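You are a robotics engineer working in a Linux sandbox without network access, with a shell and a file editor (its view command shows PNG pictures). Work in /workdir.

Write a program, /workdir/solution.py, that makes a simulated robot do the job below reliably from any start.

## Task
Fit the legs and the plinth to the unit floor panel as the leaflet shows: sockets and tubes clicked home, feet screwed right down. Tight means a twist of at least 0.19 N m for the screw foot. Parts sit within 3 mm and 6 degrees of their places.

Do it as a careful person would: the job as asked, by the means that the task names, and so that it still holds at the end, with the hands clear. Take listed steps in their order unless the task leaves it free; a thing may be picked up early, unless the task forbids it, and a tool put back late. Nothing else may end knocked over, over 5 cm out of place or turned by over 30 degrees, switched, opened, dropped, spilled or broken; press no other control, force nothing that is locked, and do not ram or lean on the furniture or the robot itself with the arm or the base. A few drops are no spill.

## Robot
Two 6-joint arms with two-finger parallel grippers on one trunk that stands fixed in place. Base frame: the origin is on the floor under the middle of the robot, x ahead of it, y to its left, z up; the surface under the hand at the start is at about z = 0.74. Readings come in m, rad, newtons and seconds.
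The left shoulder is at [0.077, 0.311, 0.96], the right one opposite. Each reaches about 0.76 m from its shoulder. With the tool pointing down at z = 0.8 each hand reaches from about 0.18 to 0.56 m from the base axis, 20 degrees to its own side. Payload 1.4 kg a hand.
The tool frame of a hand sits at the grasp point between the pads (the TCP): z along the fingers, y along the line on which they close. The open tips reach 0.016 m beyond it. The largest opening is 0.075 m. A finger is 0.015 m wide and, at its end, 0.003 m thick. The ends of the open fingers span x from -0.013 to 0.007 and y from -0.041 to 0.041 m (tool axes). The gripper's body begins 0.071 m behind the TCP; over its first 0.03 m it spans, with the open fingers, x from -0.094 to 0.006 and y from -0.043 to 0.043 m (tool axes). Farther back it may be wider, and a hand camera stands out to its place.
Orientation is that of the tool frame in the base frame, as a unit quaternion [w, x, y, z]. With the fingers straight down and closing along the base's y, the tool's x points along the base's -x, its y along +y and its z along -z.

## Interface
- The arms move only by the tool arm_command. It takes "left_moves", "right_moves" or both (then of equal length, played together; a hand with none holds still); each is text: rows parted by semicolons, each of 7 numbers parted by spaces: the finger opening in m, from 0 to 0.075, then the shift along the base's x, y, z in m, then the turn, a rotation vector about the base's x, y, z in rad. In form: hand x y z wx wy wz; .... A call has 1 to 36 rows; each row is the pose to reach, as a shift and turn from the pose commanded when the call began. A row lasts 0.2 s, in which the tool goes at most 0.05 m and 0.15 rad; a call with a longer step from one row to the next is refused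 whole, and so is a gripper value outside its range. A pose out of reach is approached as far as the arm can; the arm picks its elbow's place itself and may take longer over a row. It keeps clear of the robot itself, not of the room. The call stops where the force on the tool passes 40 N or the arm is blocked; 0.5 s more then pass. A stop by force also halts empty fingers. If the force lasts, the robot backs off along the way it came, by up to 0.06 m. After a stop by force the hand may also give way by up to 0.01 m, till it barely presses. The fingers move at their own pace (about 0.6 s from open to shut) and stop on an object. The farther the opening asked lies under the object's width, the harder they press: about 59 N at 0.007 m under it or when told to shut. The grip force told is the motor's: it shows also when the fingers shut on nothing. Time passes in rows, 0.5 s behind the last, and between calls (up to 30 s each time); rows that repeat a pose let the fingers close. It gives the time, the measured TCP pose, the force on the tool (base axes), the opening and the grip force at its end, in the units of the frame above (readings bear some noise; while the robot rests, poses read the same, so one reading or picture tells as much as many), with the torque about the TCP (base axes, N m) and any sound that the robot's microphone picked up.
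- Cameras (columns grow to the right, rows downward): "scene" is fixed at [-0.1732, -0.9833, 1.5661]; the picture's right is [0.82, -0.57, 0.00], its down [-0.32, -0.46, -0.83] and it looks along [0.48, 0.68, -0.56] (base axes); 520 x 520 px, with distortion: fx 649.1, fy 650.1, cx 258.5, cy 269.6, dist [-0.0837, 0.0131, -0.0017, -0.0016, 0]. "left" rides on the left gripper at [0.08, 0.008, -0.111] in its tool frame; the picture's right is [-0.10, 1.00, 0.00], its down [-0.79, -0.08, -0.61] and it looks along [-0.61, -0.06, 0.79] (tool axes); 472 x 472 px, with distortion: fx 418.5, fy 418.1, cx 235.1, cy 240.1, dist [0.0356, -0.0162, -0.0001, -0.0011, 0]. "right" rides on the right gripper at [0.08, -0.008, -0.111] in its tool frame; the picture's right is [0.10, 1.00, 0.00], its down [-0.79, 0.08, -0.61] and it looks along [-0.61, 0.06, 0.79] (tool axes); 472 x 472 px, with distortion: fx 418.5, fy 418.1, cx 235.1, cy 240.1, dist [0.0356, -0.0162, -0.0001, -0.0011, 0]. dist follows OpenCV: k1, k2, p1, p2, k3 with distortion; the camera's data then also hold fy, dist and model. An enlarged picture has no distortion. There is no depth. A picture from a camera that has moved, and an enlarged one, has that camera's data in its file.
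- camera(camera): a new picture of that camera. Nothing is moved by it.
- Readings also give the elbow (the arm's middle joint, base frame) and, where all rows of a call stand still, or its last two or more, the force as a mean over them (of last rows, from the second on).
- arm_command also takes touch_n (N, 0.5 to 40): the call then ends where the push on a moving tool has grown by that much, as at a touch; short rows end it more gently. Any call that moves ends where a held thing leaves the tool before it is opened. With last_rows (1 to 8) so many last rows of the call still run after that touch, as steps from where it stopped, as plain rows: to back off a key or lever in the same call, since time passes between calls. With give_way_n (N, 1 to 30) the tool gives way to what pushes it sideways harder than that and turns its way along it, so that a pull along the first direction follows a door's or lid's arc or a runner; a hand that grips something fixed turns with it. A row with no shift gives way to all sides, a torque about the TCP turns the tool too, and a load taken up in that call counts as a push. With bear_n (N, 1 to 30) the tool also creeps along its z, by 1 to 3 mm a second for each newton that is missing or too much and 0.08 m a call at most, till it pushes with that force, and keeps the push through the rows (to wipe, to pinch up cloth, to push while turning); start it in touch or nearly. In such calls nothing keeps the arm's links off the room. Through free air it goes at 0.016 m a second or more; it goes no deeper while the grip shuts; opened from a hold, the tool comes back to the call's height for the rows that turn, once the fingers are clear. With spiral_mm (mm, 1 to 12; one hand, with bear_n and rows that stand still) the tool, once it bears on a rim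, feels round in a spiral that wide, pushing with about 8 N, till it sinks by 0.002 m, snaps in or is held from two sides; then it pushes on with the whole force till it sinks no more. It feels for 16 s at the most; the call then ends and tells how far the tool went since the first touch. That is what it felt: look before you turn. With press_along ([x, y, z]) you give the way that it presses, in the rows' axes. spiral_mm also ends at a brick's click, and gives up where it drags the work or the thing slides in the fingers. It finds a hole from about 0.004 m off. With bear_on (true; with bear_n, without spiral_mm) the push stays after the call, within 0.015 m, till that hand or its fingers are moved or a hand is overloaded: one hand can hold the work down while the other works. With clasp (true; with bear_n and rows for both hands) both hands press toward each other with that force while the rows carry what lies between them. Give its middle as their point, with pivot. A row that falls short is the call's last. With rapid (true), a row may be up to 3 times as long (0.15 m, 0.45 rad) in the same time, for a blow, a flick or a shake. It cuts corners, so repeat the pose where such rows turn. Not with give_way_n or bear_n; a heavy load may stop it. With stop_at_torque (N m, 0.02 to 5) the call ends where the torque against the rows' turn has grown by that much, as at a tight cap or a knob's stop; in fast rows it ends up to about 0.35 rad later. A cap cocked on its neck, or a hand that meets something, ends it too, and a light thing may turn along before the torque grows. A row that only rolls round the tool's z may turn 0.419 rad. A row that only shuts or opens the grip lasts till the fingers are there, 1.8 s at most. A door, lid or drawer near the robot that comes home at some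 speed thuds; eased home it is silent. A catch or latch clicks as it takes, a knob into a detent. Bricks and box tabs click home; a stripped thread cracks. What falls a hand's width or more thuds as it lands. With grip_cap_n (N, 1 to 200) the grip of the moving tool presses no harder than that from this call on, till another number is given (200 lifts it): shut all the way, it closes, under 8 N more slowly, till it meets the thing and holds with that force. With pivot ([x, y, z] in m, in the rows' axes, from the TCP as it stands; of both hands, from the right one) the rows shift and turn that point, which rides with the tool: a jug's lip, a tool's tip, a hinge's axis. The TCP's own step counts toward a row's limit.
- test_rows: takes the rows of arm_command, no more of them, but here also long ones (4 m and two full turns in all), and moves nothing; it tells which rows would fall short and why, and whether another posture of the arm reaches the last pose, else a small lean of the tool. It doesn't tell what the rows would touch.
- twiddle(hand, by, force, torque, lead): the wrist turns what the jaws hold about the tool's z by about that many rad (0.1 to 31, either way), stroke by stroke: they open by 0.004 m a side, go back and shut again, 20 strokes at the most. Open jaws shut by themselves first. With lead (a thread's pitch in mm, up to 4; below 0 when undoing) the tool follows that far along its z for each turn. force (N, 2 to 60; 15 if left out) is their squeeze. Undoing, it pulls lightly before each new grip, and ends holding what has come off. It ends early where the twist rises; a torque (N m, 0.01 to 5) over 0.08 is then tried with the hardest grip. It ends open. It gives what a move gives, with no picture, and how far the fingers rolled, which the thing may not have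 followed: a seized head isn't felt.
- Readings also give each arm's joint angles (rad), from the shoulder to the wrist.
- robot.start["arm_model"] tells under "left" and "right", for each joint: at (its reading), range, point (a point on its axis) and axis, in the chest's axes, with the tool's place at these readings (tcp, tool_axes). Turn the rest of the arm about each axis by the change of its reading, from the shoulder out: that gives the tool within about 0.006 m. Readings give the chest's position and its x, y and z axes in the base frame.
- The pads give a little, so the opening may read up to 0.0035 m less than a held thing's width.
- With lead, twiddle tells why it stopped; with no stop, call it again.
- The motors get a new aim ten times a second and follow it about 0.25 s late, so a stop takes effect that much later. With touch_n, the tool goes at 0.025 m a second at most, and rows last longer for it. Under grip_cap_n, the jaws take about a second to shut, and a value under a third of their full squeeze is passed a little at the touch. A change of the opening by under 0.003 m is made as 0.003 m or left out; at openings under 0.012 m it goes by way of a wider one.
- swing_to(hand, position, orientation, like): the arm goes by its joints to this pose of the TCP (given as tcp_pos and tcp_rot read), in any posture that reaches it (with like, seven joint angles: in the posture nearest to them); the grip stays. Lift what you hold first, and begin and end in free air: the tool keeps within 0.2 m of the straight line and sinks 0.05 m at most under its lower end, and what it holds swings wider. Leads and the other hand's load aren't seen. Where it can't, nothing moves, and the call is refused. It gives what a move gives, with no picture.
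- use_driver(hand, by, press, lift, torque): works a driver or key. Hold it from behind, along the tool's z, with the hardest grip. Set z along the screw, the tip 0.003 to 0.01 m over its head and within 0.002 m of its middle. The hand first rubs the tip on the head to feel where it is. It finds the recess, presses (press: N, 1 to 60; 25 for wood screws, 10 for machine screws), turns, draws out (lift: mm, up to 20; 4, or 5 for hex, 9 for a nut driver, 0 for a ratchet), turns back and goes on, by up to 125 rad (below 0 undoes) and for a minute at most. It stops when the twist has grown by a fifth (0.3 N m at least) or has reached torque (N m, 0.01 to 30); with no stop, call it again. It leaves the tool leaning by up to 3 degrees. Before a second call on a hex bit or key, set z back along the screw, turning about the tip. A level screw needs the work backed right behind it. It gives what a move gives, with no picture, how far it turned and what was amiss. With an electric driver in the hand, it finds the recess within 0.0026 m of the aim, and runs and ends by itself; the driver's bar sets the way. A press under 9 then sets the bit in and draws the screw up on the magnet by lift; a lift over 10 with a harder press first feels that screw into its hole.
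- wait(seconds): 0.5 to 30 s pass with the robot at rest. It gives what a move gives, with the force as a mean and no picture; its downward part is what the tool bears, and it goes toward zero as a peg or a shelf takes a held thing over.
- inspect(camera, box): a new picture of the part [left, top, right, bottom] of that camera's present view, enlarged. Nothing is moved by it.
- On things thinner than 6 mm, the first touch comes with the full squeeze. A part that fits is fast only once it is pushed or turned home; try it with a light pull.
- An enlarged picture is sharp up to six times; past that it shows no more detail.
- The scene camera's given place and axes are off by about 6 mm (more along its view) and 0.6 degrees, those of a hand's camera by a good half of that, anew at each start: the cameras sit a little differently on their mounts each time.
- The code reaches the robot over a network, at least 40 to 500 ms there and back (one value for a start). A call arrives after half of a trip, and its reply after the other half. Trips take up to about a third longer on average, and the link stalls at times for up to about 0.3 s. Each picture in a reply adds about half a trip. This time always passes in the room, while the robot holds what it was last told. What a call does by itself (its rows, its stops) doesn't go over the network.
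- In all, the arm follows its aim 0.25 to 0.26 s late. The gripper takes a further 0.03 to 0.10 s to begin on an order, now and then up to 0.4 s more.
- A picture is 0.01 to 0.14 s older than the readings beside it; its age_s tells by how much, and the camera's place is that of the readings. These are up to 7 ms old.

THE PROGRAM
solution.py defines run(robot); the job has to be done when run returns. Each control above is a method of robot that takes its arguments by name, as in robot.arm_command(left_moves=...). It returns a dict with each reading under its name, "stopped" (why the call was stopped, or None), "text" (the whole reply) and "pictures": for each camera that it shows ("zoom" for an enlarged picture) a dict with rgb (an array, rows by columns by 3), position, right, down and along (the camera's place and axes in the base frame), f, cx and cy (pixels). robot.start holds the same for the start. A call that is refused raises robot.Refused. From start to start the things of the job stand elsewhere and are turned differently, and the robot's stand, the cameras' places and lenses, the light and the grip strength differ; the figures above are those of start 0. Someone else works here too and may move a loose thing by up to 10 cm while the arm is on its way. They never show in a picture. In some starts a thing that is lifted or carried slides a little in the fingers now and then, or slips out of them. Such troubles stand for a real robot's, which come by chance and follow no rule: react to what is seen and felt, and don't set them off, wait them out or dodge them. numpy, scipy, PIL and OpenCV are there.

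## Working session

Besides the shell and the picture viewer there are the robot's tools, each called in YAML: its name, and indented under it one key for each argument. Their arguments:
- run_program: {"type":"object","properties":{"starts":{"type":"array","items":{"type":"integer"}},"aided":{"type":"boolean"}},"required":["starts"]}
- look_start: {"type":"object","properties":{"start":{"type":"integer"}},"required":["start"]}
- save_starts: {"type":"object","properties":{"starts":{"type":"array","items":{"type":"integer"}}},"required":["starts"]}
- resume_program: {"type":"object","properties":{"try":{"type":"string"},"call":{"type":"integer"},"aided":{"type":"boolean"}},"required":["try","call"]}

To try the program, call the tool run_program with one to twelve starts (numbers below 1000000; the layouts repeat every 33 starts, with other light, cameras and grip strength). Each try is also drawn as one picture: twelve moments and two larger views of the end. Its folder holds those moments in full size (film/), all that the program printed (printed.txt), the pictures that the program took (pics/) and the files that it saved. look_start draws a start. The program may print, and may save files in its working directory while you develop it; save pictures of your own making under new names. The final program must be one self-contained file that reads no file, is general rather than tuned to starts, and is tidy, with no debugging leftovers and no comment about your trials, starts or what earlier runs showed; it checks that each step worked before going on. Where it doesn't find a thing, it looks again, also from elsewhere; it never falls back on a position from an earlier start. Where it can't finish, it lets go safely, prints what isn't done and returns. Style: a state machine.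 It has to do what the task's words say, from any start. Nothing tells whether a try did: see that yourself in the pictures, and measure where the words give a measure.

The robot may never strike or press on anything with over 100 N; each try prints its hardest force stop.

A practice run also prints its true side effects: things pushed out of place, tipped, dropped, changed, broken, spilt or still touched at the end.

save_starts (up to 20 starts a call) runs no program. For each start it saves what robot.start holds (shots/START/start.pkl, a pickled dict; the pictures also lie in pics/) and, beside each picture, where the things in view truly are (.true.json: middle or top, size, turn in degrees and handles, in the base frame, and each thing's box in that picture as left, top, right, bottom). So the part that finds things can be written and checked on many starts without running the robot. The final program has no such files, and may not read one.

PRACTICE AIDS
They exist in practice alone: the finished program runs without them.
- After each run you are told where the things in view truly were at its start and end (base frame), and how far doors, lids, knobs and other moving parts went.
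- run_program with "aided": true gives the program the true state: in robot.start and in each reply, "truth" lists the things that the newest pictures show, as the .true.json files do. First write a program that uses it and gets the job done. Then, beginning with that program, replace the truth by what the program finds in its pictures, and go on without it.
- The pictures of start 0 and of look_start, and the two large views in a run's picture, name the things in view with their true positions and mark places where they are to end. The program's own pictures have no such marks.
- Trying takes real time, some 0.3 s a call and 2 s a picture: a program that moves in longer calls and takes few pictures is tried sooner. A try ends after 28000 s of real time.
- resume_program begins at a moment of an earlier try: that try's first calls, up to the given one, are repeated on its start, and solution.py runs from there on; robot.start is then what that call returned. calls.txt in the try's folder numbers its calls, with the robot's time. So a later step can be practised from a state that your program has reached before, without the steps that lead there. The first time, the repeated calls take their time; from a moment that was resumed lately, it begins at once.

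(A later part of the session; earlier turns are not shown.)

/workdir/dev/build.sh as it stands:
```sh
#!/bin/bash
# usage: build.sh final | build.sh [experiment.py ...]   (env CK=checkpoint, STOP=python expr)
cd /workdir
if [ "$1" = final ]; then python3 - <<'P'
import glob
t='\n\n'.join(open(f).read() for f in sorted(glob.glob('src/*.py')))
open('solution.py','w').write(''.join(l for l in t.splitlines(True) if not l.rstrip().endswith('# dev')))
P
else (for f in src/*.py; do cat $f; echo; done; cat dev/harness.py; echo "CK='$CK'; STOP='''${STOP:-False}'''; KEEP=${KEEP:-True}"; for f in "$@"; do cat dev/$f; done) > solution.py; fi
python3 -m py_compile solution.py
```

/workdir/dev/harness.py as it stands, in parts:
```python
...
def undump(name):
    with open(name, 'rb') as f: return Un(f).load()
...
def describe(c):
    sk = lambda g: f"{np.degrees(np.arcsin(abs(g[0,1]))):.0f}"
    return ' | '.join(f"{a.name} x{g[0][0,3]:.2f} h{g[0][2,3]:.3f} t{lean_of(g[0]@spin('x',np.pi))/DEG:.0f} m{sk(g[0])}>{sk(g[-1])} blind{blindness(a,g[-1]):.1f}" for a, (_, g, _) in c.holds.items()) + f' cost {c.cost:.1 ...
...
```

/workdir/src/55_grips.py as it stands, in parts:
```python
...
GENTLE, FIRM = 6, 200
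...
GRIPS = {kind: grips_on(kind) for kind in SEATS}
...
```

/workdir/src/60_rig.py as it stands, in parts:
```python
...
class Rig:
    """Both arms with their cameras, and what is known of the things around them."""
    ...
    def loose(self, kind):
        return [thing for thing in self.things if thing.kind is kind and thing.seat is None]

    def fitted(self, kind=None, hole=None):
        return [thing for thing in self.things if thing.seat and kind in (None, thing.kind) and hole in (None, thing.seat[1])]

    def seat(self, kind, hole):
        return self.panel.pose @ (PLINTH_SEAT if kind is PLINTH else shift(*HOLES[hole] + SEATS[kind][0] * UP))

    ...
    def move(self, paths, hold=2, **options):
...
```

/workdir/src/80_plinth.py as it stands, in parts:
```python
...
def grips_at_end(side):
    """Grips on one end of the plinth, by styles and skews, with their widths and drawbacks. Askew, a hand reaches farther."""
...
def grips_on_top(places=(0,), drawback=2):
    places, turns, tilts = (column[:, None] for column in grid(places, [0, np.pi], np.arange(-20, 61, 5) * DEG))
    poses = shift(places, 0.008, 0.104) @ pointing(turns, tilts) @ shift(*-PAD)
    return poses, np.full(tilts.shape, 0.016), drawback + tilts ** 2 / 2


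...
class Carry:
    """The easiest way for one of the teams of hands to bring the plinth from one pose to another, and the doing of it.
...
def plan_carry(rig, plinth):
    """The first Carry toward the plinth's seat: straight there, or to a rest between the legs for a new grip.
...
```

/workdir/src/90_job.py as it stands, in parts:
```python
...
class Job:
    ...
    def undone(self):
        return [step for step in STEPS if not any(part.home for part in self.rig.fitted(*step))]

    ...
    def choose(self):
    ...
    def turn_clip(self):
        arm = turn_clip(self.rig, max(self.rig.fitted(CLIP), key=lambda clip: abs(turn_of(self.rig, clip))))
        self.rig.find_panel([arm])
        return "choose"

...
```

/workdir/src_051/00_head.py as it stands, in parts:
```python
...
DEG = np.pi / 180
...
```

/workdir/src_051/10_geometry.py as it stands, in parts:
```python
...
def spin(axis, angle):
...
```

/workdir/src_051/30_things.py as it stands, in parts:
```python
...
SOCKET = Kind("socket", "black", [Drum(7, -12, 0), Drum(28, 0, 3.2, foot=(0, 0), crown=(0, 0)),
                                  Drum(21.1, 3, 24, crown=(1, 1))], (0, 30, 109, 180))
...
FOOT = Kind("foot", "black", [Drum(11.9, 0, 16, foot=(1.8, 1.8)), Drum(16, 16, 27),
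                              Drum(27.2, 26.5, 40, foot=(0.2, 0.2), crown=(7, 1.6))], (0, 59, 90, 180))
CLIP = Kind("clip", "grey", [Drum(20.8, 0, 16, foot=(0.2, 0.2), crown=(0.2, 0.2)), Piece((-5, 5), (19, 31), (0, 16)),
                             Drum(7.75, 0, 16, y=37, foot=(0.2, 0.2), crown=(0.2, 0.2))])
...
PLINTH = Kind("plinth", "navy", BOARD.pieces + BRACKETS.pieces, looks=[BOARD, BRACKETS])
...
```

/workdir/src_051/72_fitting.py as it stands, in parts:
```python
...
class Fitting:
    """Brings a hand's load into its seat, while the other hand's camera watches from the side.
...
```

```bash
cd /workdir; cat dev/harness.py dev/lib.py; ls runs/051* | head -50
```

```text
# ================================================================ DEV HARNESS
import pickle, time, os, sys, traceback
np.set_printoptions(precision=4, suppress=True, linewidth=170)
class Spy:
    def __init__(s, robot):
        s.r = robot; s.start = robot.start; s.Refused = robot.Refused; s.log = []; s.truth = robot.start.get('truth'); s.clock = robot.start.get('clock', 0); s.n0 = 0; s.pics = 0
    def __getattr__(s, name):
        if name.startswith('__'): raise AttributeError(name)
        def call(**kw):
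            r = getattr(s.r, name)(**kw)
            d = {k: v for k, v in r.items() if k != 'pictures'}
            s.log.append((name, kw, d)); s.clock = r.get('clock', s.clock); s.reply = r
            if r.get('truth'): s.truth = r['truth']
            if r.get('stopped') or 'out of reach' in r['text'] or 'heard' in r['text']:
                say('  !', name, r.get('stopped'), '|', ' '.join(l for l in r['text'].split('\n') if not l.startswith(('left_', 'right_', 'chest', 'clock', 'left joints', 'right joints')))[:300])
            return r
        return call
    @property
    def n(s): return s.n0 + len(s.log)
SPY = None
def say(*a):
    if SPY is None: return print(*a)
    line = f'[{SPY.n} {SPY.clock:.0f}s] ' + ' '.join(f'{x:.4f}' if isinstance(x, (float, np.floating)) else str(x) for x in a)
    with open('trace.txt', 'a') as f: f.write(line + '\n')
class Pk(pickle.Pickler):
    def persistent_id(s, o):
        if isinstance(o, Spy): return ('spy',)
        if isinstance(o, np.ndarray) and o.dtype == np.uint8 and o.size > 1e5:
            import hashlib; h = hashlib.md5(o.tobytes()).hexdigest(); f = f'/workdir/cache/{h}.png'
            if not os.path.exists(f): cv2.imwrite(f, o)
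            return ('im', f)
        if isinstance(o, type) and o.__name__ in globals() and globals()[o.__name__] is o: return ('g', o.__name__)
        if isinstance(o, Kind):
            for k, v in globals().items():
                if v is o: return ('g', k)
class Un(pickle.Unpickler):
    def persistent_load(s, p): return SPY if p[0] == 'spy' else cv2.imread(p[1], -1) if p[0] == 'im' else globals().get(p[1], Drum)
def dump(o, name):
    with open(name, 'wb') as f: Pk(f).dump(o)
def undump(name):
    with open(name, 'rb') as f: return Un(f).load()
def dev_run(robot, body):
    global SPY
    SPY = Spy(robot); t = time.process_time()
    try: body(SPY)
    except Exception: say(traceback.format_exc()); print(traceback.format_exc()[-600:])
    finally:
        pickle.dump(SPY.log, open('log.pkl', 'wb')); say('cpu', time.process_time() - t)
def true_things(truth, name): return [t for t in truth if name in t['name']]
HOLDER_ = HOLDER
def things_from_truth(truth, panel):
    tp = true_things(truth, 'panel')[0]
    M = panel @ inverse(shift(*tp['centre'][:2], 0.758) @ spin('z', tp['yaw'] * DEG)); out = []
    for t in truth:
        kind = {'leg socket': SOCKET, 'leg tube': TUBE, 'screw foot': FOOT, 'plinth clip': CLIP, 'short navy plinth': PLINTH, 'leg parts holder': HOLDER_}.get(t['name'])
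        if kind is None: continue
        T = M @ shift(*t['centre']) @ spin('z', t['yaw'] * DEG) @ spin('y', t['tilt'] * DEG) @ shift(*-kind.middle)
        out.append(Thing(kind, T))
    return out

KEEP = False
def keep(name, view, things):
    if SPY is not None and KEEP: dump((view, things), f'v_{SPY.n:04d}_{name}.pkl')
def verdict(rig, arm, part):
    if not SPY.truth: return
    rig.look(arm); tp = true_things(SPY.truth, 'panel')
    if tp: SPY.tp = tp[0]
    tp = getattr(SPY, 'tp', None)
    if tp is None: return
    P = shift(*tp['centre'][:2], 0.758) @ spin('z', tp['yaw'] * DEG); want = place(inverse(rig.panel.pose), part.middle[None])[0]
    c = [(norm(place(inverse(P), np.array([t['centre']]))[0] - want), t) for t in SPY.truth if part.kind.name in t['name']]
    if c:
        t = min(c, key=lambda a: a[0])[1]; say('  TRUE', t['name'], ((place(inverse(P), np.array([t['centre']]))[0] - want) * 1e3).round(1), 'yaw', round(t['yaw'] - tp['yaw']), 'tilt', t['tilt'], 'panel', tp['centre'][:2], tp['yaw'])
def truly(carry, label):
    if not SPY.truth: return
    seen = []
    for arm in carry.rig.arms:
        carry.rig.look(arm); seen += SPY.truth
    tp = (true_things(seen, 'panel') or [SPY.tp])[0]; P = inverse(shift(*tp['centre'][:2], 0.758) @ spin('z', tp['yaw'] * DEG))
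    at = lambda t: place(P, np.array([t['centre']]))[0] * 1e3
    out = {('clip', int(at(t)[0] > 0)) if 'clip' in t['name'] else ('a', 0): t for t in true_things(seen, 'plinth') if 'stand' not in t['name']}
    say('  TRULY', label, *[f"| clip{k[1]} z{at(t)[2]-32:.0f} yaw {t['yaw']-tp['yaw']:.0f} tilt {t['tilt']}" if k[0] == 'clip' else f"{(at(t)-(0,95.3,60)).round(1)} tilt {t['tilt']}" for k, t in sorted(out.items(), key=lambda a: a[0])])
def describe(c):
    sk = lambda g: f"{np.degrees(np.arcsin(abs(g[0,1]))):.0f}"
    return ' | '.join(f"{a.name} x{g[0][0,3]:.2f} h{g[0][2,3]:.3f} t{lean_of(g[0]@spin('x',np.pi))/DEG:.0f} m{sk(g[0])}>{sk(g[-1])} blind{blindness(a,g[-1]):.1f}" for a, (_, g, _) in c.holds.items()) + f' cost {c.cost:.1f} z{c.way[0,2,3]:.2f} {"final" if c.final else "rest"}'
def job_body(robot):
    if CK:
        mine = os.path.basename(os.getcwd()).split('_')[1]
        job, robot.n0 = undump('/workdir/runs/' + [c for c in CK.split() if mine + '/' in c][0])
        job.setbacks = dict.fromkeys(STEPS, 0); job.plans = dict.fromkeys(STEPS, 0); job.nudges = 0
    else: job = Job(robot)
    job_loop(job, robot)
def job_loop(job, robot):
    while job.state != 'done':
        if job.state in ('choose', 'survey', 'recover', 'hang_plinth', 'check_plinth'): dump((job, robot.n), f'ck_{robot.n:04d}_{job.state}.pkl')
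        if eval(STOP): break
        job.advance()
def run(robot): dev_run(robot, job_body)
import glob
for _f in sorted(glob.glob('/workdir/src/*.py'))+['/workdir/dev/harness.py']: exec(compile(open(_f).read(),_f,'exec'))
def overlay(view,things,scale=1.0,colour=(0,255,0),hand=False,im=None):
    if im is None: im=cv2.resize(view.rgb[:,:,::-1],None,fx=scale,fy=scale,interpolation=cv2.INTER_CUBIC).copy()
    for t in things:
        if t.kind.tone is None or (t.middle-origin(view.pose))@axis_of(view.pose,'z')<.03: continue
        X,n,_=view.outline(t.kind,t.pose)
        if len(X):
            for u in (view.project(place(t.pose,X))+.5)*scale-.5:
                if np.abs(u).max()<5000: cv2.circle(im,tuple(np.round(u*4).astype(int).tolist()),3,colour,-1,cv2.LINE_AA,2)
    if hand:
        for c in cv2.findContours(view.hidden(margin=0),cv2.RETR_LIST,cv2.CHAIN_APPROX_SIMPLE)[0]: cv2.polylines(im,[((c+.5)*scale).astype(np.int32)],True,(0,0,255),1)
    return im
def sheet(ims,cols=4,out='/tmp/a.png'):
    h,w=ims[0].shape[:2]; ims=[cv2.resize(i,(w,h),interpolation=cv2.INTER_AREA) for i in ims]; ims+=[np.zeros_like(ims[0])]*(-len(ims)%cols)
    cv2.imwrite(out,np.vstack([np.hstack(ims[i:i+cols]) for i in range(0,len(ims),cols)]))
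runs/051_start38:
calls.txt
ck_0075_survey.pkl
ck_0116_choose.pkl
ck_0141_choose.pkl
ck_0164_choose.pkl
ck_0190_choose.pkl
ck_0221_choose.pkl
ck_0247_choose.pkl
ck_0263_choose.pkl
ck_0300_choose.pkl
ck_0303_choose.pkl
ck_0320_choose.pkl
ck_0345_choose.pkl
ck_0363_choose.pkl
ck_0389_choose.pkl
ck_0409_recover.pkl
ck_0432_choose.pkl
ck_0456_choose.pkl
ck_0477_choose.pkl
ck_0542_choose.pkl
ck_0565_choose.pkl
ck_0620_choose.pkl
ck_0645_choose.pkl
ck_0700_choose.pkl
ck_0725_choose.pkl
ck_0747_choose.pkl
ck_0799_choose.pkl
ck_0836_choose.pkl
ck_0871_hang_plinth.pkl
ck_0918_check_plinth.pkl
ck_0975_check_plinth.pkl
ck_1018_check_plinth.pkl
ck_1036_choose.pkl
film
film.png
log.pkl
pics
printed.txt
solution.py
trace.txt
v_0119_relocate.pkl
v_0125_hand.pkl
v_0128_hand.pkl
v_0130_own0.pkl
v_0130_side0.pkl
v_0130_side1.pkl
v_0143_relocate.pkl
v_0149_hand.pkl
v_0152_hand.pkl
```

```bash
cd /workdir; cat > dev/chk.py <<'E'
exec(open('/workdir/dev/lib.py').read())
import time
class Stop(Exception): pass
for d in sys.argv[1:]:
    cks=sorted(glob.glob(f'/workdir/runs/{d}/ck_*'))
    h=[i for i,c in enumerate(cks) if 'hang' in c]
    if not h: continue
    c=[c for c in cks[:h[0]] if 'choose' in c][-1]
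    job=undump(c)[0]; rig=job.rig; t=time.time()
    try: txt=describe(plan_carry(rig,rig.loose(PLINTH)[0]))
    except Setback as e: txt=str(e)
    fam=(grips_on_top((-0.05, 0, 0.05), 0), grips_at_end(1), grips_at_end(-1)); s=rig.seat(PLINTH,0)
    cc=Carry(rig,s,s,teams=[{arm: grips} for arm in rig.arms for grips in fam])
    print(d,txt,'|| straight',round(cc.cost,1),round(time.time()-t),flush=True)
    def tr(*a,**k): raise Stop()
    rig.travel=tr
    for hole in (0,1):
        for turn in (-50,50):
            clip=rig.fitted(CLIP,hole)[0]; old=clip.pose; clip.pose=rig.seat(CLIP,hole)@spin('z',turn*DEG)
            try: turn_clip(rig,clip)
            except Stop: pass
            except Setback as e: print('   ',hole,turn,e)
            clip.pose=old
E
(timeout 500 python3 dev/chk.py 051_start57 051_start44 051_start38 > /tmp/c1.txt 2>&1 &); ls -d runs/049* runs/046* runs/050* runs/048* runs/047*; timeout 500 python3 dev/chk.py 051_start50 051_start61 051_start63 ; sleep 10; cat /tmp/c1.txt
```

```text
runs/046_start69
runs/046_start70
runs/046_start74
runs/046_start78
runs/046_start81
runs/046_start85
runs/046_start89
runs/046_start91
runs/046_start92
runs/046_start93
runs/046_start95
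runs/046_start98
runs/047_start91
runs/048_start78
runs/049_start33
runs/049_start34
runs/049_start35
runs/049_start38
runs/049_start39
runs/049_start40
runs/049_start42
runs/049_start43
runs/049_start44
runs/049_start46
runs/049_start47
runs/049_start57
runs/050_start57
051_start50 right x0.15 h0.070 t56 m20>20 blind0.0 | left x-0.15 h0.069 t60 m10>10 blind0.0 cost 3.0 z0.80 final || straight 1.0 8
  TURN CLIP 0 left 50 of -50 0.068 59 21
  TURN CLIP 0 right -22 of 50 0.068 59 14
  TURN CLIP 1 left 22 of -50 0.068 59 14
  TURN CLIP 1 right -35 of 50 0.068 59 22
051_start61 right x0.15 h0.108 t48 m10>10 blind0.0 | left x-0.15 h0.076 t68 m25>25 blind0.2 cost 3.5 z0.80 final || straight 1.1 7
  TURN CLIP 0 left 50 of -50 0.068 59 23
  TURN CLIP 0 right -22 of 50 0.068 59 14
  TURN CLIP 1 left 22 of -50 0.068 59 15
  TURN CLIP 1 right -50 of 50 0.068 59 19
051_start63 right x0.15 h0.109 t44 m20>20 blind0.0 | left x-0.15 h0.090 t56 m5>5 blind0.0 cost 2.9 z0.80 final || straight 0.9 7
  TURN CLIP 0 left 50 of -50 0.068 59 21
  TURN CLIP 0 left -35 of 50 0.068 59 40
  TURN CLIP 1 left 22 of -50 0.068 59 15
  TURN CLIP 1 right -35 of 50 0.068 59 21
051_start57 right x0.15 h0.085 t72 m10>10 blind0.2 | left x-0.15 h0.101 t68 m25>25 blind0.3 cost 4.3 z0.80 final || straight 0.9 8
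  TURN CLIP 0 left 50 of -50 0.068 59 23
  TURN CLIP 0 right -22 of 50 0.068 59 14
  TURN CLIP 1 right 35 of -50 0.068 59 35
  TURN CLIP 1 right -50 of 50 0.068 59 20
051_start44 right x0.14 h0.085 t72 m30>30 blind0.2 | left x-0.15 h0.087 t64 m10>10 blind0.0 cost 4.3 z0.80 final || straight 0.9 7
  TURN CLIP 0 left 50 of -50 0.068 59 19
  TURN CLIP 0 left -35 of 50 0.068 59 35
  TURN CLIP 1 left 22 of -50 0.068 59 15
  TURN CLIP 1 right -35 of 50 0.068 59 20
051_start38 right x0.15 h0.111 t40 m20>5 blind0.0 | left x-0.15 h0.090 t56 m10>10 blind0.0 cost 5.0 z0.80 rest || straight 1.0 7
  TURN CLIP 0 left 50 of -50 0.068 59 22
  TURN CLIP 0 right -22 of 50 0.068 59 14
  TURN CLIP 1 left 22 of -50 0.068 59 15
  TURN CLIP 1 right -35 of 50 0.068 59 21
```

```bash
cd /workdir; cat > dev/chk2.py <<'E'
exec(open('/workdir/dev/lib.py').read())
import time
def say(*a): pass
for d in sys.argv[1:]:
    cks=sorted(glob.glob(f'/workdir/runs/{d}/ck_*choose*')); out=[]
    for c in cks:
        job=undump(c)[0]; rig=job.rig
        if not job.undone(): continue
        kind=job.undone()[0][0]
        if kind is PLINTH:
            try: out.append('P:'+describe(plan_carry(rig,rig.loose(PLINTH)[0])))
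            except Exception as e: out.append('P:'+str(e))
        elif kind is FOOT and job.undone()[0][1]>=2 or kind is SOCKET and job.undone()[0][1]>=3:
            try:
                s=job.choose()
                if s!='screw': out.append(f'{kind.name[0]}{job.step[1]}:{s}' + (f'{job.move.cost:.0f}/{job.move.squeeze}' if s=='take' else ''))
            except Exception as e: out.append('FAIL '+str(e))
    print(d,*out,flush=True)
E
(timeout 400 python3 dev/chk2.py 046_start78 046_start81 046_start85 046_start70 > /tmp/c1.txt 2>&1 &);  timeout 400 python3 dev/chk2.py 046_start89 046_start93 046_start95 046_start74 051_start64; sleep 3; cat /tmp/c1.txt
```

```text
046_start89 FAIL 'Arm' object has no attribute 'failures' FAIL 'Arm' object has no attribute 'failures' FAIL 'Arm' object has no attribute 'failures' FAIL no foot is in sight FAIL 'Arm' object has no attribute 'failures' FAIL 'Arm' object has no attribute 'failures' P:'Arm' object has no attribute 'failures'
046_start93 FAIL 'Arm' object has no attribute 'failures' FAIL 'Arm' object has no attribute 'failures' FAIL 'Arm' object has no attribute 'failures' FAIL 'Arm' object has no attribute 'failures' P:'Arm' object has no attribute 'failures' P:'Arm' object has no attribute 'failures' P:'Arm' object has no attribute 'failures' P:'Arm' object has no attribute 'failures' P:'Arm' object has no attribute 'failures' P:'Arm' object has no attribute 'failures' P:'Arm' object has no attribute 'failures' P:'Arm' object has no attribute 'failures'
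046_start95 FAIL 'Arm' object has no attribute 'failures' FAIL 'Arm' object has no attribute 'failures' FAIL 'Arm' object has no attribute 'failures' FAIL 'Arm' object has no attribute 'failures' FAIL 'Arm' object has no attribute 'failures' P:'Arm' object has no attribute 'failures'
046_start74 FAIL 'Arm' object has no attribute 'failures' FAIL 'Arm' object has no attribute 'failures' FAIL 'Arm' object has no attribute 'failures' FAIL 'Arm' object has no attribute 'failures' FAIL 'Arm' object has no attribute 'failures' FAIL 'Arm' object has no attribute 'failures' FAIL 'Arm' object has no attribute 'failures' FAIL 'Arm' object has no attribute 'failures' P:'Arm' object has no attribute 'failures'
051_start64 s3:take1/200 f2:take11/6 f2:take15/6 f2:take6/200 f2:take2/200 f2:take2/200
046_start78 FAIL 'Arm' object has no attribute 'failures' FAIL 'Arm' object has no attribute 'failures' FAIL 'Arm' object has no attribute 'failures' FAIL 'Arm' object has no attribute 'failures' FAIL 'Arm' object has no attribute 'failures' FAIL 'Arm' object has no attribute 'failures' P:'Arm' object has no attribute 'failures' P:'Arm' object has no attribute 'failures' P:'Arm' object has no attribute 'failures' P:'Arm' object has no attribute 'failures' P:'Arm' object has no attribute 'failures'
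046_start81 FAIL 'Arm' object has no attribute 'failures' FAIL 'Arm' object has no attribute 'failures' FAIL 'Arm' object has no attribute 'failures' FAIL 'Arm' object has no attribute 'failures' FAIL 'Arm' object has no attribute 'failures' P:'Arm' object has no attribute 'failures' P:'Arm' object has no attribute 'failures'
046_start85 FAIL 'Arm' object has no attribute 'failures' FAIL 'Arm' object has no attribute 'failures' FAIL 'Arm' object has no attribute 'failures' FAIL 'Arm' object has no attribute 'failures' FAIL 'Arm' object has no attribute 'failures' FAIL 'Arm' object has no attribute 'failures' FAIL 'Arm' object has no attribute 'failures' FAIL 'Arm' object has no attribute 'failures' FAIL 'Arm' object has no attribute 'failures' FAIL 'Arm' object has no attribute 'failures' FAIL 'Arm' object has no attribute 'failures'
046_start70 FAIL 'Arm' object has no attribute 'failures' FAIL 'Arm' object has no attribute 'failures' FAIL 'Arm' object has no attribute 'failures' FAIL 'Arm' object has no attribute 'failures' FAIL 'Arm' object has no attribute 'failures' FAIL 'Arm' object has no attribute 'failures' P:'Arm' object has no attribute 'failures' P:'Arm' object has no attribute 'failures'
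```

```bash
cd /workdir; sed -i 's/job=undump(c)\[0\]; rig=job.rig$/job=undump(c)[0]; rig=job.rig; [a.__dict__.setdefault("failures",[]) for a in rig.arms]/' dev/chk2.py
(timeout 500 python3 dev/chk2.py 046_start78 046_start81 046_start85 046_start70 > /tmp/c1.txt 2>&1 &);  timeout 500 python3 dev/chk2.py 046_start89 046_start93 046_start95 046_start74; sleep 20; cat /tmp/c1.txt
```

```text
046_start89 s3:take2/200 f2:take2/200 f2:take0/200 FAIL no foot is in sight f3:take11/6 f3:take1/200 P:right x0.15 h0.086 t68 m25>25 blind0.2 | left x-0.15 h0.087 t64 m15>15 blind0.2 cost 4.4 z0.80 final
046_start93 s3:take1/200 f2:take1/200 f2:take0/200 f3:take4/200 P:right x0.15 h0.086 t68 m25>25 blind0.2 | left x-0.14 h0.087 t64 m30>30 blind0.2 cost 5.1 z0.91 rest P:left x-0.01 h0.110 t20 m0>0 blind1.0 cost 4.8 z0.91 final P:left x-0.00 h0.111 t10 m0>0 blind1.0 cost 4.7 z0.80 final P:left x-0.00 h0.111 t10 m0>0 blind1.0 cost 4.7 z0.80 final P:left x-0.00 h0.111 t10 m0>0 blind1.0 cost 4.7 z0.80 final P:left x-0.00 h0.111 t10 m0>0 blind1.0 cost 4.7 z0.80 final P:left x-0.00 h0.111 t10 m0>0 blind1.0 cost 4.7 z0.80 rest P:left x-0.00 h0.111 t15 m0>0 blind1.0 cost 4.7 z0.80 rest
046_start95 s3:take0/200 f2:take2/200 f2:take0/200 f3:take11/6 f3:take1/200 P:right x0.15 h0.087 t64 m20>20 blind0.2 | left x-0.14 h0.085 t72 m30>30 blind0.2 cost 4.8 z0.80 final
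046_start74 s3:take1/200 s3:take0/200 f2:take1/200 f3:take11/6 f3:take1/200 f3:take3/200 f3:take1/200 f3:take1/200 P:right x0.15 h0.069 t60 m25>25 blind0.2 | left x-0.15 h0.087 t64 m20>20 blind0.2 cost 4.3 z0.80 final
046_start78 s3:take0/200 s3:take1/200 f2:take1/200 f3:take11/6 f3:take2/200 f3:take2/200 P:right x0.14 h0.077 t64 m35>35 blind0.2 | left x-0.14 h0.086 t68 m30>30 blind0.2 cost 5.7 z0.91 rest P:left x-0.01 h0.109 t30 m0>0 blind1.0 cost 5.0 z0.91 final P:left x-0.01 h0.110 t20 m0>0 blind1.0 cost 4.9 z0.80 final P:left x-0.01 h0.110 t20 m0>0 blind1.0 cost 4.8 z0.80 final P:left x-0.01 h0.110 t20 m0>0 blind1.0 cost 4.8 z0.80 final
046_start81 s3:take1/200 f2:take1/200 f2:take1/200 f3:take1/200 f3:take0/200 P:right x0.13 h0.100 t72 m60>25 blind0.3 | left x-0.14 h0.110 t80 m45>30 blind0.7 cost 15.7 z0.80 final P:right x0.14 h0.098 t76 m35>35 blind0.7 | left x-0.15 h0.086 t68 m15>15 blind0.2 cost 6.7 z0.80 final
```

```bash
cd /workdir; cp -r src src_052; cat > dev/x52.py <<'E'
START = int(os.path.basename(os.getcwd()).split('start')[1]) if 'start' in os.getcwd() else -1
TURNS = {110: (25, 0), 120: (0, -30), 107: (-30, 20)}
_seat, _send = Rig.seat, Fitting.send_home
def seat_(self, kind, hole):
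    pose = _seat(self, kind, hole)
    if kind is CLIP and not self.fitted(CLIP, hole):
        pose = pose @ spin('z', TURNS.get(START, (0, 0))[hole] * DEG)
    return pose
def send_(self):
    _send(self)
    if self.kind is CLIP: self.part.pose = self.rig.seat(CLIP, self.hole)
if START in TURNS: Rig.seat, Fitting.send_home = seat_, send_
if START in (103, 118, 122):
    _g = GRIPS[FOOT]; _k = _g[2] == FIRM; GRIPS[FOOT] = (_g[0][:, _k], _g[1][_k], _g[2][_k])
E
dev/build.sh x52.py
```

```text
(no output)
```

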